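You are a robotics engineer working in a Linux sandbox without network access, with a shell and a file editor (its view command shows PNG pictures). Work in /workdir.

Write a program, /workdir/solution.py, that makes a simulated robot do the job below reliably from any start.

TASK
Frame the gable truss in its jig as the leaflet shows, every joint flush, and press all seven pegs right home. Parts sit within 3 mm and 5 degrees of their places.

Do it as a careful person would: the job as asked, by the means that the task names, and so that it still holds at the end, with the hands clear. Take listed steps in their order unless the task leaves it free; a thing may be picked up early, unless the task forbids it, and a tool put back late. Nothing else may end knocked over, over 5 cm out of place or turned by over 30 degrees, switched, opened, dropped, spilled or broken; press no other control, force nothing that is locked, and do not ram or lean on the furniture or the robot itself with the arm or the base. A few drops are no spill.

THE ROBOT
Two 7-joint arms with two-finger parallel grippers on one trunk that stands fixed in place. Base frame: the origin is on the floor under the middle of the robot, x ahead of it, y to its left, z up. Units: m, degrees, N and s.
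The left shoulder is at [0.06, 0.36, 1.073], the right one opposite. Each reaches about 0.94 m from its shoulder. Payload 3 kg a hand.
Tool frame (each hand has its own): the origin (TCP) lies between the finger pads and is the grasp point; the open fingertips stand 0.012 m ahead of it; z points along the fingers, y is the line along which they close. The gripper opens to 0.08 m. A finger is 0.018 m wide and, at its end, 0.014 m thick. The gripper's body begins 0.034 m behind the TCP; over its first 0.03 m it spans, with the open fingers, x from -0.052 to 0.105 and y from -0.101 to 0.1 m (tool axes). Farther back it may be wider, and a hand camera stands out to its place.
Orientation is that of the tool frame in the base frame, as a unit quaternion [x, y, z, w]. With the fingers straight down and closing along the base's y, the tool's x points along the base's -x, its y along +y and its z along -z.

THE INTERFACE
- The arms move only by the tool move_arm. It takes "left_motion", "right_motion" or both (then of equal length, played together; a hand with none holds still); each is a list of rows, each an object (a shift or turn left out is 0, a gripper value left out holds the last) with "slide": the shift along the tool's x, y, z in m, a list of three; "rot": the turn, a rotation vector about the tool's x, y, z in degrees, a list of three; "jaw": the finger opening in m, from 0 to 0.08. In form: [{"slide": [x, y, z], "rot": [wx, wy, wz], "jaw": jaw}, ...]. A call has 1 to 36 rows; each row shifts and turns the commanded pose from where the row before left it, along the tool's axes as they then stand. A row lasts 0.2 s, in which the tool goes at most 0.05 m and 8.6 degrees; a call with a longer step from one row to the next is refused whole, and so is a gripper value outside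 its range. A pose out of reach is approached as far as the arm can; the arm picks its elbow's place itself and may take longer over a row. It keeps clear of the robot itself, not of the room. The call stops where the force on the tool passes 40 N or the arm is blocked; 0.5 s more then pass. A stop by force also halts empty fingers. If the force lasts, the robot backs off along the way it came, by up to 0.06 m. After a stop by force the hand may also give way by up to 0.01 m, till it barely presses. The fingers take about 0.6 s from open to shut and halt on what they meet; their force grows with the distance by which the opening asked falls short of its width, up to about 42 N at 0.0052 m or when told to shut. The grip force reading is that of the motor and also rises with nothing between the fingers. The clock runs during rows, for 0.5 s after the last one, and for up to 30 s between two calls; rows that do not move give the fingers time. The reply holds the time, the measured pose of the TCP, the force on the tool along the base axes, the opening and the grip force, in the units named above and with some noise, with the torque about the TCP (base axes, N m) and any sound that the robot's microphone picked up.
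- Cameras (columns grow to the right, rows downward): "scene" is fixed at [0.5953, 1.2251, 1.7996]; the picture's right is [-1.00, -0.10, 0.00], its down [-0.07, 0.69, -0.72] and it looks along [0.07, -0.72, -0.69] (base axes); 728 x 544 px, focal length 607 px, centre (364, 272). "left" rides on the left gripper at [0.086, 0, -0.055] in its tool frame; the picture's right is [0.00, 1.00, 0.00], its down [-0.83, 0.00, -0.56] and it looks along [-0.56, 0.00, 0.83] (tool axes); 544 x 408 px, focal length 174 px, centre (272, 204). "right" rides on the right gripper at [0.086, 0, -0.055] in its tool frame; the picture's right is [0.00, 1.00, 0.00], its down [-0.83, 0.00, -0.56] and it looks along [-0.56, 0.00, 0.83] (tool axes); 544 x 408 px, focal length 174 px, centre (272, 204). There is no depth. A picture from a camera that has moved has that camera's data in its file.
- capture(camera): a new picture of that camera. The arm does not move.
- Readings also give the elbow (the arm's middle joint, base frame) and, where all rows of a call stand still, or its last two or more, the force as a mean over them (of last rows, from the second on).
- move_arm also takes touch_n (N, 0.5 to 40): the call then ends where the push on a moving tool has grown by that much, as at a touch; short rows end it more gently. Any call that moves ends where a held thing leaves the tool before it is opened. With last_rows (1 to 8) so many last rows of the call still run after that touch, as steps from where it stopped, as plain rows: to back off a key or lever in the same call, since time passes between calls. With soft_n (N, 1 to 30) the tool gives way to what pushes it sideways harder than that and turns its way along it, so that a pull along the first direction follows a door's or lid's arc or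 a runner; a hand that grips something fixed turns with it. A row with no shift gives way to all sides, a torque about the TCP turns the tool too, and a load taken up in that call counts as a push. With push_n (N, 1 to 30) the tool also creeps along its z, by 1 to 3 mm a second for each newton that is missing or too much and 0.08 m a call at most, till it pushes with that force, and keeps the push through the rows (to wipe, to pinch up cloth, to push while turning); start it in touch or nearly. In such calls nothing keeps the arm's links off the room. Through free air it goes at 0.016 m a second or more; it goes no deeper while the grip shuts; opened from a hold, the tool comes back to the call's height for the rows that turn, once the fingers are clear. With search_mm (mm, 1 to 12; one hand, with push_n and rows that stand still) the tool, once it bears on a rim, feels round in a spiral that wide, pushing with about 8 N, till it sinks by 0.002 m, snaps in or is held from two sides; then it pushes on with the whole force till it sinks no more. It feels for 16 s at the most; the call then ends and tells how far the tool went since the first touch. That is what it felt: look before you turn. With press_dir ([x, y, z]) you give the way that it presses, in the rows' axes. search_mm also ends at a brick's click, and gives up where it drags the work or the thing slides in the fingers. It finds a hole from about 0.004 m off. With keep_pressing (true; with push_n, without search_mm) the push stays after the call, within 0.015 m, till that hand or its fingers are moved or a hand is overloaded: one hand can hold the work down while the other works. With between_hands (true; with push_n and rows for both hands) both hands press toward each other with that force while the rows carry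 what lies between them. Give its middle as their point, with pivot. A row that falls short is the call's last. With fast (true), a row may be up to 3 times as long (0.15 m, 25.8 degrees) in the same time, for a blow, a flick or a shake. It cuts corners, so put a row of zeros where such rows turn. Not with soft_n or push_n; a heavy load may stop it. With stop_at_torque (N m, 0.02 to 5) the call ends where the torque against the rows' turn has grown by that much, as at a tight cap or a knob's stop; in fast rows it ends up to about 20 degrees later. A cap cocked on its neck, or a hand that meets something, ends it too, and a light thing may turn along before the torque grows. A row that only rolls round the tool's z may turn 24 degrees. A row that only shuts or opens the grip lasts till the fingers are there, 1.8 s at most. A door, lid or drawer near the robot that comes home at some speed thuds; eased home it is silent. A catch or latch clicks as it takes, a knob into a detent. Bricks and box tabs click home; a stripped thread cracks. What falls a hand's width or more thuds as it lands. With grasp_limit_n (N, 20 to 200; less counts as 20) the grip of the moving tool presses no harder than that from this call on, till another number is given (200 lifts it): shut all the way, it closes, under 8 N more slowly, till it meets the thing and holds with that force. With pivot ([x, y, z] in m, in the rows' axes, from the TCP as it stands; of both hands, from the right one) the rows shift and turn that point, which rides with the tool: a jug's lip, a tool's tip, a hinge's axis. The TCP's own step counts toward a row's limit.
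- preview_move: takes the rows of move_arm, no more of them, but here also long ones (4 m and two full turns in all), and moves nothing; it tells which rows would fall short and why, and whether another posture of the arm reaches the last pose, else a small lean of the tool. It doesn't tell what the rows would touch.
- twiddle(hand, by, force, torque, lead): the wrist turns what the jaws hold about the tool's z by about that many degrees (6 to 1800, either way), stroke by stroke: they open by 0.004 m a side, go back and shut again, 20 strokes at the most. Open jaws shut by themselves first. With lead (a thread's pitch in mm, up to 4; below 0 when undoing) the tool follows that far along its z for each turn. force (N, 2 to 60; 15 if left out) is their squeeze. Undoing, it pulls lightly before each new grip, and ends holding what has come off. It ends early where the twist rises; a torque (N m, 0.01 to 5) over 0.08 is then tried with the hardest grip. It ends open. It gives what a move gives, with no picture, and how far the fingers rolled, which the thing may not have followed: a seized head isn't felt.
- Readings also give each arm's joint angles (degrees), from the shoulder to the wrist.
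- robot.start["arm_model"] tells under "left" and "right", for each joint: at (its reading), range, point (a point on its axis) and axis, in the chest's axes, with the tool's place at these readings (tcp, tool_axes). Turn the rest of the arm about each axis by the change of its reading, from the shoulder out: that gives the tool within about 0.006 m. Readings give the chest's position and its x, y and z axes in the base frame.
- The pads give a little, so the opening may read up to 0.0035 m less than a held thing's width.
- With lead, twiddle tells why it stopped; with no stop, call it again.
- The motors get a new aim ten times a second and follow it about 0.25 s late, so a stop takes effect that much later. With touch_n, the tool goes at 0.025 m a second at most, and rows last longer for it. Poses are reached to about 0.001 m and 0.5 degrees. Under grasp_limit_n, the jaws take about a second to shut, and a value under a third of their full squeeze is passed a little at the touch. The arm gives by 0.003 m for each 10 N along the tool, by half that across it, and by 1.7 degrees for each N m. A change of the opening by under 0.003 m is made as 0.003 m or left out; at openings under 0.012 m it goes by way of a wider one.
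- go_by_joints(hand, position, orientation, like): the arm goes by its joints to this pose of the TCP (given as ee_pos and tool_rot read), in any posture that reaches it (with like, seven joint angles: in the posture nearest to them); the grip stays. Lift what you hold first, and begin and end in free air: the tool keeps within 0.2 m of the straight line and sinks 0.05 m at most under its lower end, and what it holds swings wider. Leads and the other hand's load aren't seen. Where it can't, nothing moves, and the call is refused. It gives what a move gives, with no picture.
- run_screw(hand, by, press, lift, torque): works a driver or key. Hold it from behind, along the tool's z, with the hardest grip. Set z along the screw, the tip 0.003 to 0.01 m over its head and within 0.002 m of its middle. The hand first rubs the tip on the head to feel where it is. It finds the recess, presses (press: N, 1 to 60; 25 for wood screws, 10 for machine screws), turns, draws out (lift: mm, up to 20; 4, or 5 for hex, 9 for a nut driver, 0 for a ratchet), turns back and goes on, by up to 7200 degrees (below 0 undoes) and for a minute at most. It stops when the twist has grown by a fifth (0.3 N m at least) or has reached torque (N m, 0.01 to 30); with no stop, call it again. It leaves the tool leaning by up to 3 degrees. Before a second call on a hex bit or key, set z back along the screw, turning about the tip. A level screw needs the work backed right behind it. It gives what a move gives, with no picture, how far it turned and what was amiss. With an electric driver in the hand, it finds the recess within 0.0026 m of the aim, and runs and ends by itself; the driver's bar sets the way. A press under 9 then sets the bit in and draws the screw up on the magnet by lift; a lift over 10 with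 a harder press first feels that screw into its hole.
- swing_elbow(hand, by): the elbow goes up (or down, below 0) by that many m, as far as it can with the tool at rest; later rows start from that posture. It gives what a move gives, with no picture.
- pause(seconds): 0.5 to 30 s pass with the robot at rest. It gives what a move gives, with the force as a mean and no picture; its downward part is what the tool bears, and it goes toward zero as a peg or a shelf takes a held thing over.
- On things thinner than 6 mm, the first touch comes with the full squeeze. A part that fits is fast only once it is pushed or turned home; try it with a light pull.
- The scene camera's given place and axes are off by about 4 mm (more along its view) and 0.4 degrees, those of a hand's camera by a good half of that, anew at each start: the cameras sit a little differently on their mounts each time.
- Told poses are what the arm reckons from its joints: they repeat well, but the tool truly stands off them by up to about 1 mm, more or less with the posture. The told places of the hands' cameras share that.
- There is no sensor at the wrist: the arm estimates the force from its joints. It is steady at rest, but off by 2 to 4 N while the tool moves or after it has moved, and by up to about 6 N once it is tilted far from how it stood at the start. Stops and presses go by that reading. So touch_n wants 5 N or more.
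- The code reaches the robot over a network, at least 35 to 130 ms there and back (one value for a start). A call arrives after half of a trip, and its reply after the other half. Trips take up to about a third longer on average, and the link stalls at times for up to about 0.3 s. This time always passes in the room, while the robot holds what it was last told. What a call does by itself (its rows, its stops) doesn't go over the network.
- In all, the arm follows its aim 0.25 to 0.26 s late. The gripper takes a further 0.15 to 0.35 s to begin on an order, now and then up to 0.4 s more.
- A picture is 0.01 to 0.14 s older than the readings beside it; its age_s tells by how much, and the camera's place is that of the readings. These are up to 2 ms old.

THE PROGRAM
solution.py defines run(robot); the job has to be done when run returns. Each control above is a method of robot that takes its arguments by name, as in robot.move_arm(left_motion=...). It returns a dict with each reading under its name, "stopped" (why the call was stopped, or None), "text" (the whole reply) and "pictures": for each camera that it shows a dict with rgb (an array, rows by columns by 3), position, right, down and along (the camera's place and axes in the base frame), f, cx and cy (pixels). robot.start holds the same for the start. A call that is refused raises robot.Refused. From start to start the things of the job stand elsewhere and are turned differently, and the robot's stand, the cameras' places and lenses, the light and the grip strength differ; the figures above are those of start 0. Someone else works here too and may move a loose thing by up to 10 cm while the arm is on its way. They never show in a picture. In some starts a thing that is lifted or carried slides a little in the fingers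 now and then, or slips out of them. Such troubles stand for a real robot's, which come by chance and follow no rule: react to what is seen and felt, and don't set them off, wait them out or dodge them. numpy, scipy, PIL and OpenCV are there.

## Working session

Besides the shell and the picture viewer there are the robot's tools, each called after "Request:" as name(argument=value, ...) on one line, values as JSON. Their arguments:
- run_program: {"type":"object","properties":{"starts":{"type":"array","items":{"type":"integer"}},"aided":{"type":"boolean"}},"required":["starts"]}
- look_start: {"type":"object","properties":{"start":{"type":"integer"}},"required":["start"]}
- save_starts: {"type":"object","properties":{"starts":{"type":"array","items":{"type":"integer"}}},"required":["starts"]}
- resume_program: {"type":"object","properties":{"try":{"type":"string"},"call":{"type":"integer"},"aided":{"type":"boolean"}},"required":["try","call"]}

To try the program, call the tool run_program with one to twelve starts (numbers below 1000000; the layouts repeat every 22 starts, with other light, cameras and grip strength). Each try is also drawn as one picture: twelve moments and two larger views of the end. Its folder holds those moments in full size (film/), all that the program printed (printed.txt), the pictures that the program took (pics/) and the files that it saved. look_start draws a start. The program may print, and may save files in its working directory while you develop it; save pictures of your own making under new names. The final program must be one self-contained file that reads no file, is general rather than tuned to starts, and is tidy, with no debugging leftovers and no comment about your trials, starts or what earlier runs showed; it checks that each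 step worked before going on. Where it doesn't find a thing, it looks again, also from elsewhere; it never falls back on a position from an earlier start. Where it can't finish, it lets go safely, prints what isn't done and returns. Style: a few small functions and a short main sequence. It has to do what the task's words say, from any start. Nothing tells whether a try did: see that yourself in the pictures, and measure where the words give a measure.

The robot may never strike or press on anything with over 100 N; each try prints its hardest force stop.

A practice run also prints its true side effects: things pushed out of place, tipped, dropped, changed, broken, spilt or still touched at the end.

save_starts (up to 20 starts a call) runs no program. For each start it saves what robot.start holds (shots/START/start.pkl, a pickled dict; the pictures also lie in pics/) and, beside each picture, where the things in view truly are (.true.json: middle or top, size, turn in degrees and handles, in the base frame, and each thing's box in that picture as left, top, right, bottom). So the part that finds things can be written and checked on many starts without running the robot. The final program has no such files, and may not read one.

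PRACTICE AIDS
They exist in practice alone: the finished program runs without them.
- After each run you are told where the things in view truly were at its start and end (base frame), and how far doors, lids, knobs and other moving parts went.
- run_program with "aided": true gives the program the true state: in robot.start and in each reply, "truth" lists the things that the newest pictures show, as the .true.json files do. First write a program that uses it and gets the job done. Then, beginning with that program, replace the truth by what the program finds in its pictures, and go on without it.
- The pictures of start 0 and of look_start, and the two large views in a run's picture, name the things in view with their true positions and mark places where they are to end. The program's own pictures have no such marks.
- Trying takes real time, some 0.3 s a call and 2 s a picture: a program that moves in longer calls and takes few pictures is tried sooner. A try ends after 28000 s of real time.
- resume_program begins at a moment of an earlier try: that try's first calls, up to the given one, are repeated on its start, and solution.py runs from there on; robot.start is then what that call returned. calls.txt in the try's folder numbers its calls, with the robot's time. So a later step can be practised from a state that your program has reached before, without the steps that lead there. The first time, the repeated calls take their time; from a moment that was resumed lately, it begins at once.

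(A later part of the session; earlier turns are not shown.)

```bash
cd /workdir/dev; cat src/c_arm.py
```

```text
# ---------------------------------------------------------------- the arms

OPEN = 0.08
SAFE_HEIGHT = 0.095         # an empty hand passes over everything at this height of its TCP


def pointing_down(xyz, yaw, lean=0.0):
    """A tool pose whose camera looks toward `yaw`; a lean above 0 lowers the camera."""
    return frame(xyz, yaw * Z) @ frame(turn=(180 - lean) * Y)


def hand_points(jaw):
    """Points on the fingers, the palm and the camera, with a little margin, in the tool's frame."""
    finger = [(0, 0.013), (0.008, 0.013), (0.015, 0.013), (0, 0), (0.016, 0), (0, -0.012), (0.019, -0.012),
              (0.01, -0.023), (0.028, -0.023)]
    return np.vstack([[(x, side * (jaw / 2 + y), z) for x in (-0.01, 0, 0.01) for side in (1, -1) for y, z in finger],
                      lattice(np.linspace(-0.025, 0.025, 6), np.linspace(-0.102, 0.102, 23), [-0.031]),
                      lattice([-0.052], np.linspace(-0.04, 0.04, 9), [-0.056]),
                      lattice((0.075, 0.085, 0.095, 0.105), np.linspace(-0.024, 0.024, 7), [-0.035])])


class Arm:
    def __init__(self, robot, side):
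        self.robot, self.side, self.reading = robot, side, robot.start
        model = robot.start["arm_model"][side]
        self.shoulder = np.add(robot.start["chest position"], model["point"][0])
        upward = -np.sign(np.dot(model["axis"][6], np.array(model["tool_axes"])[2]))
        self.roll_range = np.sort(upward * np.array(model["range"][6]))
        self.base = self.mount = HOME       # the robot's base in the jig's frame; the camera's mounting error
        self.shift = self.twist = HOME      # from the told tool pose to the one that the last picture showed
        self.aim = self.told()              # the commanded pose, from which the next rows go on
        self.jaw, self.snaps = OPEN, 0
        self.balance = np.ones(3)           # takes the colour cast out of the camera's pictures

    def told(self):
        return frame(self.reading[self.side + "_ee_pos"],
                     Rotation.from_quat(self.reading[self.side + "_tool_rot"]).as_rotvec(degrees=True))

    @property
    def tool(self):
        return self.shift @ self.base @ self.told() @ self.twist

    @property
    def width(self):
        return self.reading[self.side + "_width"]

    @property
    def force(self):
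        return np.array(self.reading[self.side + "_wrist_force"])

    def heading(self, point):
        return bearing(np.asarray(point)[:2] - apply(self.base, self.shoulder)[:2])

    def posture(self, tool):
        """For a tool pose: the wrist's distance from the shoulder, the last joint's roll, the sine of the wrist's bend."""
        axis = tool[:3, 2]
        flange = tool[:3, 3] - 0.207 * axis - apply(self.base, self.shoulder)
        outward = unit(flange - axis * (flange @ axis))
        roll = np.degrees(np.arctan2(-outward @ tool[:3, 1], -outward @ tool[:3, 0]))
        wrist, middle = flange - 0.088 * outward, self.roll_range.mean()
        stretch = norm(wrist)
        slope = np.arccos(min(1, (stretch ** 2 + 0.048) / (0.786 * stretch))) - np.arcsin(wrist[2] / stretch) + 0.21
        forearm = np.cos(slope) * unit(wrist * [1, 1, 0]) - np.sin(slope) * Z
        return stretch, middle + (roll - middle + 180) % 360 - 180, forearm @ outward

    def strain(self, tool):
        """0 for an easy pose, more near the arm's limits, infinite beyond them."""
        stretch, roll, bend = self.posture(tool)
        spare = min(roll - self.roll_range[0], self.roll_range[1] - roll)
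        if not 0.34 < stretch < 0.714 or spare < 12:
            return np.inf
        return (max(0, (stretch - 0.69) / 0.012) ** 2 + max(0, (30 - spare) / 12) ** 2 + abs(roll) / 300
                + 20 * norm(tool[:2, 2]) * max(0, 0.5 - bend))

    def send(self, rows, **options):
        """Play rows. Returns why they were stopped, or None."""
        for first in range(0, len(rows), 36):
            self.reading = self.robot.move_arm(**{self.side + "_motion": rows[first:first + 36]}, **options)
            self.snaps += "snap" in self.reading["text"]
            if self.reading["stopped"]:
                break
        stopped, told = self.reading["stopped"], self.told()
        if stopped and "on the row's line" not in stopped:
            self.aim = told
        elif norm((self.aim - told)[:3, 3]) > 0.0008 and self.force[2] < 5:
            self.aim = frame(told[:3, 3], turn_of(self.aim))
        return stopped

    def move(self, tool, jaw=None, step=0.045, **options):
        """Go straight to a tool pose, turning the way that the last joint allows."""
        start, self.aim = self.aim, inv(self.shift @ self.base) @ tool @ inv(self.twist)
        yaws = [self.posture(pose)[1] + self.heading(pose[:3, 3]) for pose in (self.base @ start, tool)]
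        spin, way = (yaws[1] - yaws[0]) * Z, self.aim[:3, 3] - start[:3, 3]
        tilt = turn_of(inv(frame(turn=spin) @ start) @ self.aim)
        count = int(1.5 * max(norm(way) / step, (norm(spin) + norm(tilt)) / 8)) + 1
        poses = [frame(start[:3, 3] + t * way, t * spin) @ frame(turn=turn_of(start)) @ frame(turn=t * tilt)
                 for t in (u * u * (3 - 2 * u) for u in np.linspace(0, 1, count + 1))]
        steps = [inv(a) @ b for a, b in zip(poses, poses[1:])]
        rows = [{"slide": s[:3, 3].tolist(), "rot": turn_of(s).tolist()} for s in steps] + [{}]
        if jaw is not None and jaw != self.jaw:
            rows[0]["jaw"] = self.jaw = float(jaw)
            rows += [{}] * (6 - len(rows))
        return self.send(rows, **options)

    def set_jaw(self, *openings):
        self.jaw = float(openings[-1])
        if self.send([{"jaw": float(opening)} for opening in openings] + [{}]):
            self.send([{"jaw": self.jaw}, {}])

    def close_on(self, width):
        """Ease the fingers shut. Returns whether they hold a thing of this width."""
        self.set_jaw(width + 0.003, width, 0)
        return self.holds(width)

    def holds(self, width):
        return abs(self.width - width) < 0.004

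    def travel(self, tool, jaw=None, height=SAFE_HEIGHT, step=0.045):
        """Rise, cross on the robot's side of the leaflet, and come down. Returns why it was stopped, or None."""
        here = self.tool
        start, end = (raised(pose, max(0, height - pose[2, 3])) for pose in (here, tool))
        route = [start, end]
        if abs(start[1, 3] - end[1, 3]) > 0.1:
            route[1:1] = [frame(min(0, 0.1 - p[0, 3]) * X) @ p for p in route if abs(p[1, 3]) > 0.25]
        for pose in route:
            if min(norm((pose - other)[:3, 3]) for other in (self.tool, tool)) > 0.004:
                if self.move(pose, jaw if pose is end else None, step):
                    return self.reading["stopped"]
        return self.move(tool, jaw, step)

    def nudge(self, by, step=0.003, **options):
        return self.move(frame(by) @ self.shift @ self.base @ self.aim @ self.twist, step=step, **options)

    def press(self, limit):
        """Bear down step by step, easing off sideways loads, up to a force or until something snaps home."""
        rest = self.force
        for _ in range(18):
            load = self.force - rest
            if load[2] > (12 if self.snaps else limit):
                break
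            self.nudge(np.r_[0.00012 * load[:2], -0.003 if load[2] < 25 else -0.002])

    def park(self):
        spot = self.shoulder + (0.42, 0.5 * self.shoulder[1], -0.08)
        tool = self.base @ pointing_down(spot, bearing(spot - self.shoulder))
        if norm((tool - self.tool)[:3, 3]) > 0.02:
            self.travel(tool, OPEN)

    def capture(self):
        picture = self.robot.capture(camera=self.side)["pictures"][self.side]
        view = View(picture, self.base, self.mount, self.width)
        view.rgb *= self.balance
        return view

    def trust(self, view):
        """Take the tool's pose from a view that has been set right on the jig's lines."""
        seen, told = view.pose @ inv(CAMERA @ self.mount), self.base @ self.told()
        self.shift, self.twist = frame(seen[:3, 3] - told[:3, 3]), frame(turn=turn_of(inv(told) @ seen))

    def viewpoint(self, point, height, roll=0.0, lean=0.0):
        """A pose at this height from which the camera sees the point: over it, or as near as the arm gets."""
        yaw = self.heading(point)
        outward = frame(turn=yaw * Z)[:3, 0]
        poses = [pointing_down(np.r_[point[:2], height] + d * outward, yaw + roll, lean)
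                 for d in sorted(np.arange(-0.9, 0.4, 0.02), key=abs)]
        return min(poses, key=self.strain)

    def calibrate(self):
        """Find the camera's mounting error, its colour cast and the jig's exact place from views of the board."""
        def errors(v):
            base, mount = frame(v[:3] / 1000, v[3:6]) @ self.base, frame(v[6:9] / 1000, v[9:])
            gaps = [inv(true) @ base @ told @ mount for told, true in pairs]
            return np.r_[np.ravel([(g[:3, 3] * 3000, turn_of(g) * 12) for g in gaps]),
                         v * [0.02, 0.02, 0.1, 3, 3, 0.3, 0.4, 0.4, 0.4, 3, 3, 3]]

        pairs, views = [], []
        spot = (0.04, np.clip(apply(self.base, self.shoulder)[1], -0.2, 0.2) * 0.8)
        for height, roll, lean in ((0.2, 0, -10), (0.14, 0, 22), (0.11, 80, 0), (0.08, 0, -28), (0.11, -80, 0)):
            self.travel(self.viewpoint(spot, height, roll, lean), OPEN)
            views.append(self.capture())
            jig, share = fit(JIG, HOME, views[-1:], (15, 15, 8, 1, 1, 2), 11)
            if share > 0.5:
                pairs.append((views[-1].told, inv(jig) @ views[-1].pose))
                self.base = frame(-jig[:3, 3]) @ self.base
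        if len(pairs) < 2:
            raise Trouble("the %s camera does not find the jig's lines" % self.side)
        best = least_squares(errors, np.zeros(12), loss="soft_l1").x
        self.base, self.mount = frame(best[:3] / 1000, best[3:6]) @ self.base, frame(best[6:9] / 1000, best[9:])
        for view in views:
            view.pose = self.base @ view.told @ self.mount
        self.balance = colour_balance(views[0])
        self.trust(views[-1])
```

```bash
cd /workdir/dev; cat src/d_frame.py; cat src/e_pegs.py
```

```text
# ---------------------------------------------------------------- the bench

WORK_AREA = np.array([(-0.28, -0.85), (0.4, 0.85)])


class Bench:
    """The two arms, and where the things are known to lie."""

    def __init__(self, robot):
        self.robot = robot
        self.arms = [Arm(robot, "left"), Arm(robot, "right")]
        self.poses = {}
        self.racked = list(PEGS)

    def others(self, but=None):
        return [(thing, pose) for thing, pose in self.poses.items() if thing is not but]

    def clashes(self, points, but=None):
        """Whether any of the points lies in the bench, the jig or a thing."""
        return ((points[:, 2] < floor_under(points)).any()
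                or any(shape.holds(apply(inv(pose), points)).any() for shape, pose in self.others(but) + [(JIG, HOME)]))

    def use(self, arm):
        for other in self.arms:
            if other is not arm:
                other.park()
        return arm

    def look(self, arm):
        """A hand camera's view, set right on whatever it shows of the jig's lines."""
        view = arm.capture()
        jig, share = fit(JIG, HOME, [view], (1, 1, 1, 0.15, 0.15, 0.15), 3, self.others())
        if share > 0.5:
            view.pose = inv(jig) @ view.pose
        arm.trust(view)
        return view

    def refit(self, thing, views, slack, reach):
        """Update a thing's pose from views. Returns whether it was there."""
        pose, share = fit(thing, self.poses[thing], views, slack, reach, self.others(thing))
        if share > 0.55:
            self.poses[thing] = pose
        return share > 0.55

    def survey(self, spots, height):
        """Views of some spots by the hand nearest to them."""
        arm = self.use(min(self.arms, key=lambda a: abs(apply(a.base, a.shoulder)[1] - np.mean(spots, axis=0)[1])))
        views = []
        for spot in spots:
            arm.travel(arm.viewpoint(spot, height), OPEN)
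            views.append(self.look(arm))
        return views

    def inspect(self):
        """See where the timbers on the board now lie."""
        views = self.survey([(0.05, -0.15), (0.14, 0), (0.05, 0.15)], 0.16)
        for timber in TIMBERS:
            if floor_under((self.poses[timber] @ timber.centre)[:3, 3]) == 0:
                if not self.refit(timber, views, (6, 4, 4, 2, 2, 2), 11):
                    self.seek(timber)

    def find(self, thing, views, area, fallen):
        """Search an area for a thing, without taking its mirror image for it. Returns whether it was found."""
        pose, share = search(thing, views, self.others(), area, fallen)
        if share < 0.68:
            return False
        if thing.twin:
            rival, rival_share = search(thing.twin, views, self.others(), area, fallen)
            if rival_share > share and overlap(thing, pose, [(thing.twin, rival)]) > 0.4:
                return False
        self.poses[thing] = pose
        if thing is RACK:
            self.restock(views)
        return True

    def restock(self, views):
        """See which slots of the peg block hold a peg; the nearest ones are to be used first."""
        fits = [fit(PEGS[0], self.poses[RACK] @ frame(slot), views, (1, 1, 0.5, 1, 1, 0.01), 3, self.others())
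                for slot in RACK.slots]
        found = [pose for pose, _ in sorted(fits, key=lambda f: -f[1])[:len(self.racked)]]
        shoulder = apply(self.arms[1].base, self.arms[1].shoulder)
        self.poses.update(zip(self.racked, sorted(found, key=lambda pose: norm(pose[:3, 3] - shoulder))))

    def seek(self, thing):
        """Look for a thing round where it was last known to be, then along the whole bench."""
        if thing in self.racked:
            slot = self.poses.get(thing, HOME)
            self.poses = {other: pose for other, pose in self.others() if other not in self.racked}
            self.seek(RACK)
            if norm((self.poses[thing] - slot)[:3, 3]) > 0.004:
                return
            self.racked.remove(thing)
        spots = [(0.02, y) for y in (-0.55, -0.25, 0.05, 0.35, 0.65)] + [(-0.12, y) for y in (0.5, 0.2, -0.1, -0.4, -0.7)]
        if thing in self.poses:
            spots.insert(0, (self.poses.pop(thing) @ thing.centre)[:2, 3])
        for spot in spots:
            views = self.survey(spot + rectangle(-0.05, 0.11, -0.07, 0.07), 0.13 if thing in PEGS else 0.18)
            if self.find(thing, views, np.clip(spot + np.array([[-0.22], [0.24]]), *WORK_AREA), thing is not RACK):
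                return
        raise Trouble("the %s is not in sight" % thing.name)


def measure_bench(bench):
    """Find the jig, calibrate both hand cameras on it, and find the timbers and the pegs."""
    pictures = bench.robot.start["pictures"]
    jig = find_jig([View(p, jaw=None if name == "scene" else OPEN) for name, p in pictures.items()])
    if jig is None:
        for arm in bench.arms:
            arm.park()
        scene = View(bench.robot.capture(camera="scene")["pictures"]["scene"])
        jig = find_jig([scene] + [arm.capture() for arm in bench.arms])
    if jig is None:
        raise Trouble("the jig is not in sight")
    views = []
    for arm in bench.arms:
        arm.base = inv(frame(jig[:3, 3], bearing(jig[:3, 0]) * Z))
    for arm, side in zip(bench.arms[::-1], (-1, 1)):
        bench.use(arm).calibrate()
        views += bench.survey([(-0.1, 0.2 * side), (-0.06, 0.47 * side), (0.08, 0.55 * side)], 0.2)
    for thing in sorted(TIMBERS, key=lambda t: -len(t.core)) + [RACK]:
        bench.find(thing, views, WORK_AREA, fallen=False)
    for thing in TIMBERS + [RACK]:
        if thing not in bench.poses:
            bench.seek(thing)
# ---------------------------------------------------------------- carrying

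CARRY_HEIGHT = 0.064        # a carried thing's underside passes over the truss and the pegs
HOVER = 0.05                # a held thing is lined up this far over its goal
CHANCE = np.random.default_rng(0)
PEG_START = 0.025           # a peg is let go in its hole with its foot this high


def grip_width(thing, grip):
    return PEG_LENGTH if abs(grip[2, 1]) > 0.9 else thing.width


def finger_room(bench, thing, pose, grip):
    """How much wider than the thing the fingers can open there; 0 if the hand does not fit."""
    return next((gap for gap in (0.016, 0.006)
                 if not bench.clashes(apply(pose @ grip, hand_points(grip_width(thing, grip) + gap)), thing)), 0)


def offset(thing, pose, goal=HOME):
    """How far a thing's worst point is from the goal: sideways, and in height."""
    gaps = apply(pose, thing.core) - apply(goal, thing.core)
    return norm(gaps[:, :2], axis=1).max(), abs(gaps[:, 2]).max()


class Carry:
    """One hand takes a thing in one grip (the tool's pose in the thing's frame) and lifts or slides it to a goal."""

    def __init__(self, bench, thing, arm, grip, goal, lifted):
        self.bench, self.thing, self.arm, self.grip, self.goal, self.lifted = bench, thing, arm, grip, goal, lifted
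        self.width = grip_width(thing, grip)
        self.caught = False     # whether the thing has come down on something before its goal
        self.bias = HOME        # from where the thing is to where the camera, close beside it, makes it out to be

    def run(self):
        """Do the carry, then see where the thing really is."""
        if self.grasp():
            self.bench.racked = [peg for peg in self.bench.racked if peg is not self.thing]
            self.lift_and_lower() if self.lifted else self.slide()
            self.bench.poses[self.thing] = self.arm.tool @ inv(self.grip)
        if not self.let_go():
            self.bench.seek(self.thing)

    def grasp(self):
        bench, thing, arm = self.bench, self.thing, self.bench.use(self.arm)
        tool, gap = bench.poses[thing] @ self.grip, finger_room(bench, thing, bench.poses[thing], self.grip)
        arm.travel(raised(tool, max(0.03, 0.076 - tool[2, 3])), min(self.width + gap, OPEN))
        if not bench.refit(thing, [bench.look(arm)], (6, 6, 1.5, 1, 1, 3 if thing in TIMBERS else 0.01), 11):
            return False
        tool = bench.poses[thing] @ self.grip
        arm.move(raised(tool, max(0.027, 0.055 - tool[2, 3])))
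        arm.move(tool, step=0.004, touch_n=10)
        if (arm.tool - tool)[2, 3] > 0.003 or not arm.close_on(self.width):
            return False
        if thing in TIMBERS:
            known = self.grip
            self.measure()
            self.bias = frame(thing.axis * ((known - self.grip)[:3, 3] @ thing.axis))
            self.grip = known
        return True

    def measure(self):
        """See how the thing sits in the fingers and, for a peg over a hole, just where that is."""
        bench, thing = self.bench, self.thing
        bench.poses[thing] = self.arm.tool @ inv(self.grip)
        view = bench.look(self.arm)
        bench.poses[thing] = self.arm.tool @ inv(self.grip) @ self.bias
        (fast, fast_share), (slid, slid_share) = (
            fit(thing, bench.poses[thing], [view], (along, 1, down, 0.7, 5, 1 if thing in TIMBERS else 0.01), reach, bench.others(thing))
            for along, down, reach in ((1, 0.05, 7), (6, 4, 16)))
        if max(fast_share, slid_share) > 0.55:
            bench.poses[thing] = slid if slid_share > fast_share + 0.08 else fast
        self.grip = self.bias @ inv(bench.poses[thing]) @ self.arm.tool
        if thing in PEGS and self.goal[2, 2] > 0.9:
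            hole, share = fit(PEG_HOLE, raised(self.goal, -PEG_START), [view], (3, 3, 0.01, 0.01, 0.01, 0.01), 5)
            if share > 0.6:
                self.goal = raised(hole, PEG_START)

    def slide(self):
        way = (self.goal - self.bench.poses[self.thing]) @ self.thing.centre
        self.arm.move(frame(way[:3, 3] * [1, 1, 0]) @ self.arm.tool, step=0.012)

    def lift_and_lower(self):
        """Carry the thing over its goal and ease it down, trying a little to each side where it catches."""
        arm, tool = self.arm, self.goal @ self.grip
        arm.move(raised(arm.tool, 0.025), step=0.008)
        arm.travel(raised(tool, HOVER), height=CARRY_HEIGHT + (tool - self.goal)[2, 3], step=0.025)
        for aside in 0.0012 * np.array([0 * X, 0 * X, X, -X, Y, -Y]):
            for _ in range(3):
                if not arm.holds(self.width):
                    return
                arm.move(raised(tool, HOVER), step=0.01)
                before = self.grip
                self.measure()
                tool = frame((self.goal @ self.thing.centre)[:3, :3] @ aside * [1, 1, 0]) @ self.goal @ self.grip
                if max(offset(self.thing, inv(self.grip), inv(before))) < 0.006:
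                    break
            arm.move(raised(tool, HOVER - 0.005), step=0.005)
            arm.move(raised(tool, -0.005), step=0.003, touch_n=10)
            if (arm.tool - tool)[2, 3] < 0.004:
                return
            self.caught = True

    def let_go(self):
        arm, held = self.arm, self.arm.holds(self.width)
        arm.set_jaw(min(max(arm.jaw, self.width + 0.006, arm.width + 0.006 * (arm.jaw == 0)), OPEN))
        arm.move(raised(arm.tool, max(0.03, 0.105 - arm.tool[2, 3])), step=0.012)
        return held and self.bench.refit(self.thing, [self.bench.look(arm)], (2, 2, 5, 1, 1, 1), 11)


# ---------------------------------------------------------------- planning

def timber_grips(timber, lifted):
    """Ways to hold a timber, as (cost, grip). To slide it, any hold will do."""
    leeway, cants = (0.045, [0]) if lifted else (0.2, [0, -8, 8])
    high = THICK - 0.01 - timber.centre[2, 3]
    spots = [(0, 0, 0)] + [(shift, 0, high) for shift in timber.shifts if 0 < abs(shift) <= leeway]
    grips = [(5 * (spot[0] / leeway) ** 2 + abs(lean) / 10 + abs(cant) + 200 * rise,
              timber.centre @ pointing_down(spot + rise * Z, flip, lean) @ frame(turn=cant * X))
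             for spot, rise, flip, lean, cant in itertools.product(spots, (0, 0.006), (0, 180), range(-24, 31, 6), cants)]
    return [(cost, grip) for cost, grip in grips if not timber.holds(apply(grip, hand_points(timber.width + 0.016))).any()]


def peg_grips(upright):
    """Ways to hold a peg, as (cost, grip): by its top to set it upright, else across or by both ends."""
    if upright:
        return ([(abs(lean) / 10, Peg.centre @ pointing_down((0, 0, 0), 0, lean)) for lean in range(-30, 43, 6)]
                + [(5, Peg.centre @ pointing_down((-0.0105, 0, -0.003), 0, lean)) for lean in (36, 45)])
    middle = frame(PEG_LENGTH / 2 * Z, -90 * Y)
    return ([(abs(x) * 50 + abs(lean) / 20, middle @ pointing_down((x, 0, 0.0075 + abs(lean) / 8000), 0, lean))
             for x in (0, -0.012, 0.012, -0.024, 0.024) for lean in (0, -20, 20)]
            + [(2 + abs(y) * 200, middle @ pointing_down((0, y, 0.0075), 90)) for y in (0, -0.006, 0.006)])


def alike(thing, pose):
    """The poses that cannot be told from this one: a peg may be turned about its axis, and end for end."""
    if thing not in PEGS:
        return [pose]
    axis = pose[:3, 2]
    level = frame(pose[:3, 3], bearing(axis) * Z) @ frame(turn=np.degrees(np.arctan2(norm(axis[:2]), axis[2])) * Y)
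    return [level @ flip @ frame(turn=spin * Z)
            for flip in (HOME, frame(PEG_LENGTH * Z, 180 * X)) for spin in range(0, 360, 15)]


def stance(bench, thing, arm, grip, pose):
    """The easiest way for an arm to hold a thing there in this grip, as (strain, the thing's pose)."""
    ways = [(max(arm.strain(p @ grip), arm.strain(raised(p @ grip, 0.07))) + 5 * abs((p @ grip)[2, 1]), p)
            for p in alike(thing, pose) if (p @ grip)[2, 2] < -0.55]
    return next((way for way in sorted(ways, key=lambda w: w[0])
                 if way[0] < np.inf and finger_room(bench, thing, way[1], grip)), (np.inf, None))


def lies_free(bench, thing, pose, margin):
    """Whether the thing would lie on one level there, on the bench and clear of the others."""
    points = apply(pose, thing.table[::3, :3] / 1000) * [1, 1, 0]
    floors = floor_under(points)
    around = np.vstack([points + d for d in lattice((-margin, margin), (-margin, margin), floors[0] + np.array([0.005, 0.025]))])
    return np.ptp(floors) == 0 and points[:, 0].min() > BENCH_FRONT and not bench.clashes(around, thing)


def resting_places(bench, thing):
    """Free places on and round the board where a thing can wait for another grip."""
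    spots = [((0.17, y, 0), yaw) for y in (-0.28, -0.2, 0.2, 0.28) for yaw in range(0, 360, 30)]
    if thing in PEGS:
        lying = frame(PEG_RADIUS * Z, 90 * Y) @ frame(-PEG_LENGTH / 2 * Z)
    else:
        lying = raised(inv(thing.centre), thing.centre[2, 3])
        spots += [((-0.14, y, BENCH), yaw) for y in (-0.3, -0.2, 0, 0.2) for yaw in (90, -90)]
        spots += [((0.08, y, BENCH), yaw) for y in (-0.42, 0.42) for yaw in (0, 180)]
    poses = [frame(spot, yaw * Z) @ lying for spot, yaw in spots]
    yield from (pose for pose in poses if lies_free(bench, thing, pose, 0.01))


def sliding_places(bench, timber):
    """Places nearer the robot to which a timber can be slid in a straight line."""
    start = bench.poses[timber]
    for yaw in range(90, 271, 15):
        way = [frame(frame(turn=yaw * Z)[:3, 0] * d) @ start for d in np.arange(0.02, 0.21, 0.02)]
        yield from list(itertools.takewhile(lambda pose: lies_free(bench, timber, pose, 0.005), way))[1::2]


def plan_carry(bench, thing, stages, variety=0.0):
    """The next carry toward a thing's place, or None.

    Each stage is (goals, grips, whether it is lifted). The first one ends in the place itself; each later one
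    is needed only where those before it are out of reach, and ends where one of them can begin.
    `variety` blurs the costs, so that a grip that keeps failing gives way to another.
    """
    def best_from(pose):
        best = (np.inf, None, None)
        for cost, carry in sorted(carries, key=lambda c: c[0]):
            if cost < best[0]:
                strain, start = stance(bench, thing, carry.arm, carry.grip, pose)
                best = min(best, (cost + strain, carry, start), key=lambda c: c[0])
        return best

    carries = []
    for number, (places, grips, lifted) in enumerate(stages):
        goals = sorted(((4 + 1.5 * best_from(pose)[0] if number else 0, pose) for pose in places), key=lambda g: g[0])
        for arm, (cost, grip) in itertools.product(bench.arms, grips):
            ends = ((onward, *stance(bench, thing, arm, grip, goal)) for onward, goal in goals if onward < np.inf)
            for onward, strain, goal in itertools.islice((end for end in ends if end[1] < np.inf), 3):
                carries.append((cost + onward + strain + variety * CHANCE.random(), Carry(bench, thing, arm, grip, goal, lifted)))
        cost, carry, start = best_from(bench.poses[thing])
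        if cost < 5 + 5 * number:
            break
    if carry:
        bench.poses[thing] = start
    return carry
```

```bash
cd /workdir/dev; cat src/z_main.py; cat dbg.py; cat ed.py; cat st.py; cat sl.py; cat tv.py; cat mkres.py; cat ex3.py; cat tools.py; ls /workdir /workdir/tries* 2>/dev/null | head -80
```

```text
# ---------------------------------------------------------------- the job

TRIES = 12                  # carries allowed for one part


def unplaced(bench):
    return [timber for timber in TIMBERS
            if timber not in bench.poses or np.greater(offset(timber, bench.poses[timber]), (0.003, 0.004)).any()]


def topmost(bench, timber):
    """The timber itself, or the later one that has to come off it first."""
    lifted = raised(bench.poses[timber], 0.03)
    return next((topmost(bench, later) for later in TIMBERS[TIMBERS.index(timber) + 1:]
                 if overlap(timber, lifted, [(later, bench.poses[later])]) > 0.01), timber)


def plan_aside(bench, thing):
    """A carry that lays aside a timber which lies on a thing or keeps the hands from it."""
    def gap(timber, pose):
        return cdist(apply(pose, timber.core), apply(bench.poses[thing], thing.core)).min()

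    movable = unplaced(bench) + ([topmost(bench, thing)] if thing in TIMBERS else [])
    for timber, pose in sorted(bench.others(thing), key=lambda other: gap(*other)):
        if timber in movable and timber is topmost(bench, timber) and gap(timber, pose) < 0.12:
            places = (place for place in resting_places(bench, timber) if gap(timber, place) > 0.1)
            carry = plan_carry(bench, timber, [(places, timber_grips(timber, True), True)])
            if carry:
                return carry
    raise Trouble("no hand can take the %s where it lies" % thing.name)


def plan_timber(bench, timber, variety):
    stages = [([HOME], timber_grips(timber, True), True),
              (resting_places(bench, timber), timber_grips(timber, True), True),
              (sliding_places(bench, timber), timber_grips(timber, False), False)]
    free = timber is topmost(bench, timber)
    return free and plan_carry(bench, timber, stages, variety) or plan_aside(bench, timber)


def frame_truss(bench):
    """Lay the timbers in the leaflet's order; one that is pushed out of its place is freed and laid again."""
    tries = Counter()
    while unplaced(bench):
        timber = unplaced(bench)[0]
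        tries[timber] += 1
        if tries[timber] > TRIES:
            raise Trouble("the %s would not go into its place" % timber.name)
        carry = plan_timber(bench, timber, max(0, tries[timber] - 2))
        carry.run()
        if carry.caught or not unplaced(bench):
            bench.inspect()


def stands_in(pose, hole):
    ends = apply(pose, [0 * Z, PEG_LENGTH * Z]) - hole
    return norm(ends[:, :2], axis=1).max() < 0.008 and ends[:, 2].min() < 0.031


def set_peg(bench, peg, hole):
    """Stand a peg in its hole, if need be by way of the last hole, which both hands reach."""
    for tries in range(TRIES):
        stages = [([frame(hole + PEG_START * Z)], peg_grips(True), True),
                  ([frame(HOLES[-1] + PEG_START * Z)], peg_grips(True), True),
                  (resting_places(bench, peg), peg_grips(False), True)]
        (plan_carry(bench, peg, stages, max(0, tries - 1)) or plan_aside(bench, peg)).run()
        if stands_in(bench.poses[peg], hole):
            return
    raise Trouble("a peg would not go into its hole")


def press_peg(bench, peg, hole):
    """Push a peg that stands in its hole right home with the shut fingertips."""
    carry = plan_carry(bench, peg, [([frame(hole + PEG_START * Z)], peg_grips(True), True)])
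    arm, tool = bench.use(carry.arm), carry.goal @ carry.grip
    tool[:3, 3] = hole + PEG_LENGTH * Z - 0.013 * tool[:3, 2]
    arm.snaps = 0
    for _ in range(3):
        arm.travel(raised(tool, 0.035), 0)
        arm.move(raised(tool, 0.008), step=0.003, touch_n=8)
        arm.press(33)
        home = arm.snaps and (arm.tool - tool)[2, 3] < 0.007
        arm.move(raised(tool, 0.035), step=0.02)
        if home:
            bench.poses[peg] = frame(hole)
            return
    raise Trouble("a peg would not go home")


def run(robot):
    bench = Bench(robot)
    try:
        measure_bench(bench)
        frame_truss(bench)
        for peg, hole in zip(PEGS, HOLES):
            set_peg(bench, peg, hole)
            press_peg(bench, peg, hole)
    except (Trouble, robot.Refused) as trouble:
        print("Not done:", trouble)
    for arm in bench.arms:
        arm.park()
import pickle as _pk, sys as _sys, time as _time
np.set_printoptions(precision=1, suppress=True, linewidth=200)
_LOG=open('log.txt','w'); _N=[0]; _FITS=[]; _VIEWS={}
def _log(*a): print(*a,file=_LOG,flush=True)
def _ps(T,C=HOME): return '%s %s'%((T@C)[:3,3]*1000,np.array2string(turn_of(T),precision=2))
class _Robot:
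    def __init__(s,r): s.r=r; s.start=r.start; s.Refused=r.Refused
    def __getattr__(s,n):
        def call(**k):
            out=getattr(s.r,n)(**k); _N[0]+=1
            if n=='capture': out['pictures'][k['camera']]['id']=_N[0]
            if 'truth' in out: _Robot.truth=out['truth']
            return out
        return call
_vi=View.__init__
def _vinit(s,picture,base=HOME,mount=HOME,jaw=None):
    _vi(s,picture,base,mount,jaw); s.id=picture.get('id',-len(_VIEWS)-1); _VIEWS[s.id]=({k:v for k,v in picture.items() if k!='rgb'},jaw)
View.__init__=_vinit
_fit=fit
def fit(shape,guess,views,slack,reach,others=()):
    p,sh=_fit(shape,guess,views,slack,reach,others); who=_sys._getframe(1).f_code.co_name
    nm=lambda s:'hole' if s is PEG_HOLE else getattr(s,'name',type(s).__name__)
    if not (who if who[0]!='<' else _sys._getframe(2).f_code.co_name).startswith(('<','find','best_fit','restock')):
        _FITS.append((nm(shape),guess,[(v.id,v.pose) for v in views],slack,reach,[(nm(o),q) for o,q in others],p))
        d=inv(guess@shape.centre)@p@shape.centre
        if who!='look' or sh<.6: _log('   fit#%d'%(len(_FITS)-1),who,nm(shape),[v.id for v in views],'%.2f'%sh,'d',_ps(d),'' if shape is JIG else 'at %s %s'%(((p@shape.centre)-shape.centre)[:3,3]*1000,np.array2string(turn_of(p),precision=2)))
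    return p,sh
def _who():
    f=_sys._getframe(2)
    while f.f_code.co_name in ('move','nudge','set_jaw'): f=f.f_back
    return f.f_code.co_name
_send=Arm.send
_KEYS=('time','left_','right_','chest','left joints','right joints')
def _asend(s,rows,**o):
    r=_send(s,rows,**o); e=(s.told()-s.aim)[:3,3]*1000
    extra=[l for l in s.reading['text'].split('\n') if not l.startswith(_KEYS)]
    _log(_N[0],s.side[0],_who(),s.tool[:3,3]*1000,'w%.1f'%(s.width*1000),'F',s.reading[s.side+'_wrist_force'],{k:v for k,v in o.items() if k!='press_dir'} or '',('LAG %s %s'%(e,s.reading[s.side+'_joint angles'])) if norm(e)>2.5 else '',(r or '').replace('the force on the tool ','').split(';')[0].split('(the')[0].replace('stopped in','STOP'),[x for x in extra if not (r and r in x) and 'stops so far' not in x] or '')
    _snap(Bench.me)
    return r
Arm.send=_asend
def _trace(name,show):
    f=globals().get(name)
    if f is None: return
    def g(*a,**k):
        out=f(*a,**k); _log('>>',name,show(a,out)); _snap(Bench.me); return out
    globals()[name]=g
def _gs(t,g):
    g=inv(t.centre)@g; return '%s lean %d y%+d'%(g[:3,3]*1000,round(-np.degrees(np.arcsin(np.clip(g[2,0],-1,1)))),round(g[1,1]))
_trace('best_fit',lambda a,o:(a[0].name,[v.id for v in a[2]],round(float(o[1]),2),o[0] is not None and _ps(o[0],a[0].centre)))
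_trace('plan_carry',lambda a,o:o and (a[1].name,o.arm.side,_gs(a[1],o.grip),_ps(o.goal),o.lifted))
_trace('frame_truss',lambda a,o:str(np.array([offset(t,a[0].poses[t]) for t in TIMBERS]).ravel()*1000))
_trace('press_peg',lambda a,o:a[2]*1000)
_rs=Bench.restock
def _restock(s,v): _rs(s,v); _log('>> restock',[round(float(_fit(PEGS[0],s.poses[RACK]@frame(x),v,(1,1,.5,1,1,.01),3,[(RACK,s.poses[RACK])])[1]),2) for x in RACK.slots])
Bench.restock=_restock
_ALL=TIMBERS+PEGS+[RACK]
_SNAP={}
def _snap(b):
    _SNAP[_N[0]]=([{k:getattr(a,k) for k in ('base','mount','shift','twist','aim','jaw','balance')} for a in b.arms],{_ALL.index(t):p for t,p in b.poses.items()},[_ALL.index(t) for t in b.racked])
_bi=Bench.__init__
def _binit(s,r): _bi(s,r); Bench.me=s
Bench.__init__=_binit
_run=run
def run(robot):
    t=_time.time()
    try: _run(_Robot(robot))
    finally:
        _pk.dump((_FITS,_VIEWS,[(a.base,a.mount,a.balance) for a in Bench.me.arms],_SNAP),open('fits.pkl','wb')); print('real s',int(_time.time()-t))
def sub(f,*pairs):
    f='/workdir/dev/'+f; s=open(f).read()
    for a,b in zip(pairs[::2],pairs[1::2]):
        assert s.count(a)==1,(s.count(a),a)
        s=s.replace(a,b)
    open(f,'w').write(s)
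def between(f,a,b,new):
    f='/workdir/dev/'+f; s=open(f).read(); i=s.index(a); j=s.index(b,i+1) if b else len(s)
    open(f,'w').write(s[:i]+new+s[j:])
# st.py RUN... : one line a run: carries with their descents
import sys,glob,re
for a in sys.argv[1:]:
  r=a.split('.')
  for d in sorted(glob.glob('/workdir/runs/%03d_start%s'%(int(r[0]),(r+['*'])[1])),key=lambda d:int(d.split('start')[1])):
    out=''
    for l in open(d+'/log.txt'):
        m=re.match(r">> plan_carry \('([a-z ]+)', '(.)",l); n=re.match(r'\d+',l)
        if n: call=n[0]
        if m: out+=' '+''.join(w[0] for w in m[1].split()).upper()+m[2]+('S' if 'False' in l else '')
        elif l.startswith('>> plan_carry'): out+=' NOPLAN'
        elif ('lift_and_lower' in l or ' lower ' in l) and 'touch_n' in l: out+='.'
        elif re.search(r' (rub|wiggle) ',l): out+='~'
        elif 'left the tool' in l: out+='(LOST@%s)'%call
        elif l.startswith('>> best_fit') and int(call)>40: out+='(seek%s@%s)'%(re.search(r'\], ([\d.]+),',l)[1],call)
        elif 'refit' in l and float(re.search(r'\] ([\d.]+) d',l)[1])<=.55: out+='(miss#%s)'%re.search(r'#(\d+)',l)[1]
        elif l.startswith('>> press_peg'): out+='!'
        if 'thud' in l: out+='(thud)'
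        if 'limit' in l or 'blocked' in l: out+='(FORCE@%s)'%call
    print(d.split('/')[-1],call,out)
# sl.py RUN from to: short log
import sys,glob,re
r=sys.argv[1].split('.'); d=glob.glob('/workdir/runs/%03d_start%s'%(int(r[0]),(r+['*'])[1]))[0]; a,b=map(int,sys.argv[2:4]); call=0; full=len(sys.argv)>4
for l in open(d+'/log.txt'):
    n=re.match(r'\d+',l)
    if n: call=int(n[0])
    if not a<=call<=b or 'look Jig' in l: continue
    if n and not full and not re.search('touch_n|STOP|heard',l): continue
    l=re.sub(r'LAG (\[.*?\]) \[.*?\]',r'L\1',l); l=re.sub(r"<genexpr> |\((left|right) hand\): |changed by as much as was asked|{'touch_n': \d+}|'|refit |lift_and_|row \d+",'',l)
    l=re.sub(r' +',' ',l).replace('[ ','[').replace(' ]',']').replace('[0. 0. 0.] [0. 0. 0.]','H').replace('. ',' ').replace('.]',']').replace('-0 ','0 ').replace(',','')
    l=re.sub(r'(left|right|king|tie) (strut|rafter|post|beam)',lambda m:(m[1][0]+m[2][0]).upper(),l)
    if 'fit#' in l and not full: l=re.sub(r'(d \[.*?\]) \[.*?\]',r'\1',l)
    print(l.strip()[:170])
# tv.py RUN ids: true start poses on views
import sys
from rp import *
import t6
ims=[]
for a in sys.argv[1:]:
  n,ids=a.split(':'); r=Run(n); b0,J,th=t6.mk(int(n.split('.')[1])%22)
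  for i in map(int,ids.split(',')):
    v=r.view(i); v.rgb=np.clip(v.rgb,0,255); base=r.arms['right' in r.files[i]][0]
    ims.append(overlay(v,[(t,base@t6.true_pose(t,th[t.name])) for t in TIMBERS]+[(JIG,HOME)],(),1.3,crop=False))
cv2.imwrite('/tmp/o.png',grid(ims,2))
# mkres.py run call : writes res.py that restores the program's state at that call
import sys,pickle,glob,base64
a=sys.argv[1].split('.'); d=glob.glob('/workdir/runs/%03d_start%s'%(int(a[0]),(a+['*'])[1]))[0]; n=int(sys.argv[2])
S=pickle.load(open(d+'/fits.pkl','rb'))[3]; k=max(i for i in S if i<=n); print(d,k)
open('res.py','w').write(f'''import base64 as _b64
_STATE=_pk.loads(_b64.b64decode({base64.b64encode(pickle.dumps(S[k]))!r}))
def measure_bench(bench):
    _N[0]={n}
    for a,d in zip(bench.arms,_STATE[0]): a.__dict__.update(d)
    if 'left_ee_pos' not in bench.robot.start:
        for a in bench.arms: a.send([{{}}])
    bench.poses={{_ALL[n]:p for n,p in _STATE[1].items()}}; bench.racked=[_ALL[n] for n in _STATE[2]]
_dp,_pp=set_peg,press_peg
def set_peg(b,p,h):
    if p not in b.poses: b.seek(p)
    if not stands_in(b.poses[p],h): _dp(b,p,h)
def press_peg(b,p,h):
    if norm(b.poses[p]-frame(h))>1e-6: _pp(b,p,h)
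''')
def _run(robot):
    b=Bench(robot); measure_bench(b); t=TIMBERS[5]
    c=plan_carry(b,t,[([HOME],timber_grips(t,True),True)]); arm=c.arm
    assert c.grasp()
    arm.move(raised(arm.tool,.025),step=.008); tool=c.grip
    arm.travel(raised(tool,HOVER),height=.1,step=.025)
    for dx,dy,yaw in [(0,0,0),(1.5,1.5,0),(-1.5,-1.5,0),(1.5,-1.5,0),(-1.5,1.5,0),(0,0,.4),(0,0,-.4),(0,0,0)]:
        for _ in range(2):
            arm.move(raised(tool,HOVER),step=.01); c.measure(); tool=frame((dx/1000,dy/1000,0))@c.grip@frame(turn=-yaw*Z)
        _log('>> TRY',dx,dy,yaw)
        arm.move(raised(tool,HOVER-.005),step=.005)
        for rubs in range(3):
            if rubs: arm.rub()
            arm.nudge(((tool-arm.tool)[2,3]-.005)*Z,touch_n=10)
            if (arm.tool-tool)[2,3]<.004: break
        print(dx,dy,yaw,'rubs',rubs,round((arm.tool-tool)[2,3]*1000,1))
        arm.nudge(.03*Z,step=.006)
import numpy as np, cv2, pickle, json, glob
from scipy.spatial.transform import Rotation as Rot
def proj(p,X):
    d=np.asarray(X)-p['position']; z=d@p['along']
    return np.stack([p['cx']+p['f']*(d@p['right'])/z-0.5,p['cy']+p['f']*(d@p['down'])/z-0.5],-1),z
def ortho(p,z,c,size,res,yaw=0):
    # picture: up = +x(local), left = +y(local); size=(sx,sy)
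    h,w=int(size[0]/res),int(size[1]/res)
    a=(h/2-np.arange(h)-.5)*res; b=(w/2-np.arange(w)-.5)*res
    A,B=np.meshgrid(a,b,indexing='ij'); t=np.radians(yaw)
    X=np.stack([c[0]+A*np.cos(t)-B*np.sin(t),c[1]+A*np.sin(t)+B*np.cos(t),A*0+z],-1)
    uv,zz=proj(p,X); uv[zz<0]=-10
    return cv2.remap(np.ascontiguousarray(p['rgb'][:,:,::-1]),uv[...,0].astype('f'),uv[...,1].astype('f'),cv2.INTER_CUBIC)
def start(s): return pickle.load(open(f'/workdir/shots/{s}/start.pkl','rb'))
def shots(run):
    out=[]
    for f in sorted(glob.glob(f'/workdir/runs/{run}/shot*.pkl')):
        r=pickle.load(open(f,'rb')); h=f.split('_')[-1][:-4]; p=dict(r['pictures'][h]); p['hand']=h; p['r']=r
        out.append(p)
    return out
def grid(ims,n):
    H=max(i.shape[0] for i in ims); W=max(i.shape[1] for i in ims)
    ims=[cv2.copyMakeBorder(i,0,H-i.shape[0],0,W-i.shape[1],0) for i in ims]
    while len(ims)%n: ims.append(ims[0]*0)
    return np.vstack([np.hstack(ims[i:i+n]) for i in range(0,len(ims),n)])
def gn(res,x,scale,nprior=0,it=4,eps=1e-3):
    x=np.array(x,float)
    r=res(x); J=np.stack([(res(x+eps*e)-r)/eps for e in np.eye(len(x))],1); d=np.zeros(len(x))
    for _ in range(it):
        w=1/(1+((r+J@d)/scale)**2)
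        if nprior: w[-nprior:]=1
        d=-np.linalg.solve(J.T@(J*w[:,None])+1e-6*np.eye(len(x)),J.T@(w*r))
    return x+d,r+J@d
/workdir:
dev
pics
runs
shots
solution.py
start0
```

```bash
cd /workdir/dev; cat rp.py; cat sh.py; cat mo.py; cat t16.py; cat t6.py | head -40; python3 st.py 17; ls /workdir/runs
```

```text
# replay helpers
import pickle,glob,cv2,numpy as np
from PIL import Image
import sol
from sol import *
from tools import grid
np.set_printoptions(precision=1,suppress=True,linewidth=180)
def shape(n): return {**{t.name:t for t in TIMBERS},'Jig':JIG,'peg':Peg(),'stub':PEGS[0],'peg block':RACK,'hole':PEG_HOLE}[n]
class Run:
    def __init__(s,name):
        a=str(name).split('.'); s.dir=glob.glob('/workdir/runs/%03d_start%s'%(int(a[0]),(a+['*'])[1]))[0]
        s.fits,s.views,s.arms=pickle.load(open(s.dir+'/fits.pkl','rb'))[:3]
        s.poses={}; s.snap=pickle.load(open(s.dir+'/fits.pkl','rb'))[-1]
        fs=sorted((f for f in glob.glob(s.dir+'/pics/*.png') if '/000_' not in f),key=lambda f:int(f.split('/')[-1].split('_')[0]))
        ids=sorted(i for i in s.views if i>0); s.files=dict(zip(ids[::-1],fs[::-1]))
        for f in s.fits:
            for i,p in f[2]:
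                s.poses[i]=inv(f[6])@p if f[0]=='Jig' else p
    def view(s,i,pose=None):
        f=s.files[i]; pic,jaw=s.views[i]
        pic=dict(pic,rgb=np.array(Image.open(f).convert('RGB')))
        b,m,*w=s.arms['right' in f] if 'scene' not in f else (s.arms[0][0],HOME)
        v=View(pic,b,m,jaw); v.id=i; v.rgb*=w[0] if w else 1
        if pose is not None: v.pose=pose
        elif i in s.poses: v.pose=s.poses[i]
        return v
    def refit(s,k):
        n,g,vs,slack,reach,oth,p=s.fits[k]
        return shape(n),g,[s.view(i,q) for i,q in vs],slack,reach,[(shape(o),q) for o,q in oth],p
def overlay(v,items,others=(),sc=2,reach=2,crop=True,m=25):
    im=cv2.resize(np.uint8(np.clip(v.rgb[:,:,::-1],0,255)),None,fx=sc,fy=sc,interpolation=cv2.INTER_CUBIC); allp=[]
    for sh,pose in items:
        pts,pix,nrm,found,kinds=match(v,sh,pose,reach,others)
        if not len(pts): continue
        q=v.project(apply(pose,pts)); allp.append(q)
        for a,b,f in zip(q,pix,found):
            c=(0,255,0) if f and norm(a-b)<1.3 else (0,0,255) if not f else (255,0,255)
            cv2.circle(im,tuple(np.int32((a+.5)*sc)),1,c,-1)
    if crop and allp:
        q=np.vstack(allp); lo=np.maximum(0,np.int32((q.min(0)-m)*sc)); hi=np.int32((q.max(0)+m)*sc); im=im[lo[1]:hi[1],lo[0]:hi[0]].copy()
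    cv2.putText(im,str(v.id),(3,14),0,.5,(255,255,255),2); cv2.putText(im,str(v.id),(3,14),0,.5,(0,0,0),1)
    return im
def showfits(run,ks,out='/tmp/o.png',sc=2,n=3,guess=False):
    ims=[]
    for k in ks:
        sh,g,vs,slack,reach,oth,p=run.refit(k); q,share=fit(sh,g,vs,slack,reach,oth)
        print(k,getattr(sh,'name',''),'%.2f'%share,(q@sh.centre-sh.centre)[:3,3]*1000,turn_of(q))
        ims+=[overlay(v,[(sh,g if guess else q)],oth,sc) for v in vs]
    cv2.imwrite(out,grid(ims,n))
if __name__=='__main__':
    import sys
    showfits(Run(sys.argv[1]),[int(a) for a in sys.argv[2:]])
import sys
from rp import *
r=Run(sys.argv[1]); crop=sys.argv[2]=='c'; ids=[int(a) for a in sys.argv[3:]] or sorted(r.files)
ims=[]
for i in ids:
    im=cv2.imread(r.files[i])
    if crop: im=cv2.resize(im[130:345,172:372],None,fx=2,fy=2,interpolation=cv2.INTER_CUBIC)
    else: im=cv2.resize(im,(544,408))
    cv2.putText(im,str(i),(3,14),0,.5,(255,255,255),2); cv2.putText(im,str(i),(3,14),0,.5,(0,0,0),1); ims.append(im)
cv2.imwrite('/tmp/o.png',grid(ims,4 if crop else 3))
# mo.py run:fit ...
import sys
from rp import *
ims=[];R={}
for a in sys.argv[1:]:
    n,ks=a.split(':'); r=R.setdefault(n,Run(n))
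    for k in ks.split(','):
        sh,g,vs,slack,reach,oth,p=r.refit(int(k)); q,share=fit(sh,g,vs,slack,reach,oth)
        print(n,k,getattr(sh,'name',''),'%.2f'%share,(q@sh.centre-sh.centre)[:3,3]*1000,turn_of(q))
        small=not isinstance(sh,(Timber,Jig))
        im=overlay(vs[0],[(sh,q)],oth,5 if small else 2,m=25)
        f=min(520/im.shape[1],400/im.shape[0]); im=cv2.resize(im,None,fx=f,fy=f,interpolation=cv2.INTER_AREA)
        cv2.putText(im,'%s:%s %.2f'%(n,k,share),(60,14),0,.5,(0,255,255),1); ims.append(im)
cv2.imwrite('/tmp/o.png',grid(ims,3 if max(i.shape[1] for i in ims)>400 else 4))
# planner on all layouts with true poses
from t6 import *
import sys
def gs(t,g):
    g=inv(t.centre)@g; return '%+d/%+d%s'%(round(g[0,3]*1000),round(-np.degrees(np.arcsin(np.clip(g[2,0],-1,1)))),'^'*bool(g[2,3]>0.0055 and t.name!='tie beam'))
def mk2(s):
    b,J,th=mk(s)
    if 'peg block' in th:
        d=th['peg block']; b.poses[RACK]=inv(J)@frame((*d['centre'][:2],.74),d['yaw']*Z)
        sh=apply(b.arms[1].base,b.arms[1].shoulder)
        b.poses.update(zip(PEGS,sorted((b.poses[RACK]@frame(x) for x in RACK.slots),key=lambda p:norm(p[:3,3]-sh))[1:]))
    return b,J,th
import sol
def fake_run(c):
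    out.append('%s%s%s%s'%(''.join(w[0] for w in c.thing.name.split()).upper()*(c.thing in TIMBERS)+c.arm.side[0],gs(c.thing,c.grip),'S'*(not c.lifted),''))
    c.bench.poses[c.thing]=c.goal; return True
Carry.run=fake_run
def fake_press(b,p,h):
    c=plan_carry(b,p,[([frame(h+PEG_START*Z)],peg_grips(True),True)]); out.append('P%s%s|'%(c.arm.side[0],gs(p,c.grip))); b.poses[p]=frame(h)
sol.press_peg=fake_press
if __name__=='__main__':
  for s in map(int,sys.argv[1:]):
    b,J,th=mk2(s); out=[]; t0=time.time(); tm=0
    b.inspect=lambda:0
    try: frame_truss(b)
    except Trouble as e: out.append('FAIL')
    if RACK in b.poses:
      for p,h in zip(PEGS,HOLES):
        t1=time.time()
        try: set_peg(b,p,h); fake_press(b,p,h)
        except Trouble as e: out.append('FAIL|'); b.poses[p]=frame(h)
        tm=max(tm,time.time()-t1)
    print(s,' '.join(out).replace('+0/+0',''),round(time.time()-t0,1),round(tm,1),flush=True)
from tools import start
from sol import *
import json,time
np.set_printoptions(precision=0,suppress=True,linewidth=150)
L=json.load(open('jigs.json'))
def truth(s):
    th={}
    for k in (s,s+22):
      if k<40:
        for c in ['scene','left','right']:
            for t in json.load(open(f'../shots/{k}/pics/000_{c}.true.json'))['things']: th.setdefault(t['name'],t)
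    return th
def true_pose(t,d):
    o=np.vstack(t.outline); mid=(o.min(0)+o.max(0))/2
    flip={'tie beam':180,'left strut':180,'right rafter':180}.get(t.name,0)
    return frame(d['centre'],(d['yaw']+flip)*Z)@frame([-mid[0],-mid[1],t.centre[2,3]-.019])@inv(t.centre)
def mk(s):
    r=type('R',(),{'start':start(s)}); b=Bench(r); J=frame([*L[str(s)][:2],.752]); th=truth(s)
    for a in b.arms: a.base=inv(J)
    for t in TIMBERS: b.poses[t]=inv(J)@true_pose(t,th[t.name])
    return b,J,th
if __name__=='__main__':
  for s in range(22):
    b,J,th=mk(s); out=[]; t0=time.time()
    for t in TIMBERS:
        try:
          for k in range(3):
            arm,grip,goal,lifted=plan_carry(b,t); g=inv(t.centre)@grip
            out.append('%s%+d/%+d%s%s'%(arm.side[0],round(g[0,3]*1000),round(-np.degrees(np.arcsin(g[2,0]))),'S'*(not lifted),'>'*(goal is not HOME))); b.poses[t]=goal
            if goal is HOME: break
        except Trouble: out.append('FAIL'); b.poses[t]=HOME
    print(s,' '.join(out),round(time.time()-t0,1))
017_start0 442  TBl KPl LSl RSr RSl LRl RRr Pr Pl Pl! Pr Pl Pl(FORCE@264)! Pr Pl Pl! Pr Pl! Pr Pl Pl! Pr Pl! Pr Pr!
017_start1 367  TBl KPl LSl RSl(miss#47)(seek0.98@107)(seek0.57@107) RSl LRl RRr Pl Pl! Pl Pl! Pl Pl! Pl Pl(FORCE@281)! Pl Pl! Pl Pl! Pr Pr!
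017_start5 561  TBl KPl(LOST@67)(seek0.98@76) KPl LSl(LOST@104)(seek0.98@113)(seek0.56@113) LSl RSl LRl LRl RRr(LOST@247)(seek0.96@258)(seek0.81@258) RRr RRl Pr Pl Pl! Pl Pl! Pr Pl Pl! Pr Pl! Pr(miss#233)(seek0.49@472)(seek0.47@482)(seek0.5@491)(seek0.5@500)(seek0.34@510)(seek0.24@518)(seek0.59@526)(seek0.35@534)(seek0.53@542)(seek0.53@551)(seek0.41@559)
017_start6 770  TBl KPl KPl LSl RSr(miss#57)(seek0.85@124)(seek0.57@124) RSr RSl LRl LRl LSl LRl LRl LRl LRl LRl LRl LSl LRl LRl LRl LRl LRl LRl
017_start8 469  TBl KPl(miss#27)(seek0.99@69) KPlS KPl LSl RSl LSl RSl KPl TBr KPl LSl LSl KPl LSl RSl LRl(LOST@369)(seek0.16@379)(seek0.18@390)(seek0.19@399)(seek0.29@408)(seek0.21@418)(seek0.1@426)(seek0.17@434)(seek0.25@442)(seek0.2@450)(seek0.2@459)(seek0.0@467)
017_start9 522  TBl KPlS KPl LSl RSl LRl(LOST@145)(seek0.99@154)(seek0.82@154) LRl RRr RRl Pr Pl Pl! Pr Pl Pl! Pr Pl Pl! Pr Pl Pl! Pr Pl Pl! Pr Pl Pl! Pr Pr!
017_start10 414  TBl KPl LSl RSr RSl LRl RRr LRl LSl RRl RSl NOPLAN RSl(seek0.99@306)(seek0.62@306) NOPLAN RSl(miss#180)(seek0.21@319)(FORCE@327)(FORCE@329)(seek0.29@329)(FORCE@332)(FORCE@334)(FORCE@337)(FORCE@340)(seek0.58@340)(seek0.0@349)(seek0.0@359)(seek0.0@369)(seek0.0@377)(seek0.0@385)(seek0.0@393)(seek0.62@402)(seek0.24@411)
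017_start11 378  TBl KPl LSl RSl LRl RRr LRl LSl RRl RSl NOPLAN LRl NOPLAN RSl NOPLAN RSl NOPLAN RSl NOPLAN RSl NOPLAN RSl NOPLAN RSl
017_start12 889  TBl KPlS KPl LSl RSl LRlS LRl RRl LRl LSl LRl RRl RSl RRl LRl LSl RRl RSl LRl RRl RRl RSl RRl RRl RSl RRl Pl Pl! Pl Pl! Pl Pl! Pr Pl Pl! Pr Pl Pl! Pr Pl Pl! Pr Pl!
017_start18 415  TBl NOPLAN LRl KPlS KPl LSl RSl RSl LRl RRl Pl Pl! Pl Pl! Pl Pl! Pl Pl! Pl Pl! Pl Pl(FORCE@382)! Pr Pr!
002_start1
004_start0
005_start12
006_start19
007_start19
008_start19
009_start19
010_start19
011_start19
012_start19
013_start19
014_start0
014_start1
014_start2
014_start3
014_start4
014_start5
015_start0
015_start18
015_start2
015_start7
016_start7
017_start0
017_start1
017_start10
017_start11
017_start12
017_start18
017_start5
017_start6
017_start8
017_start9
```

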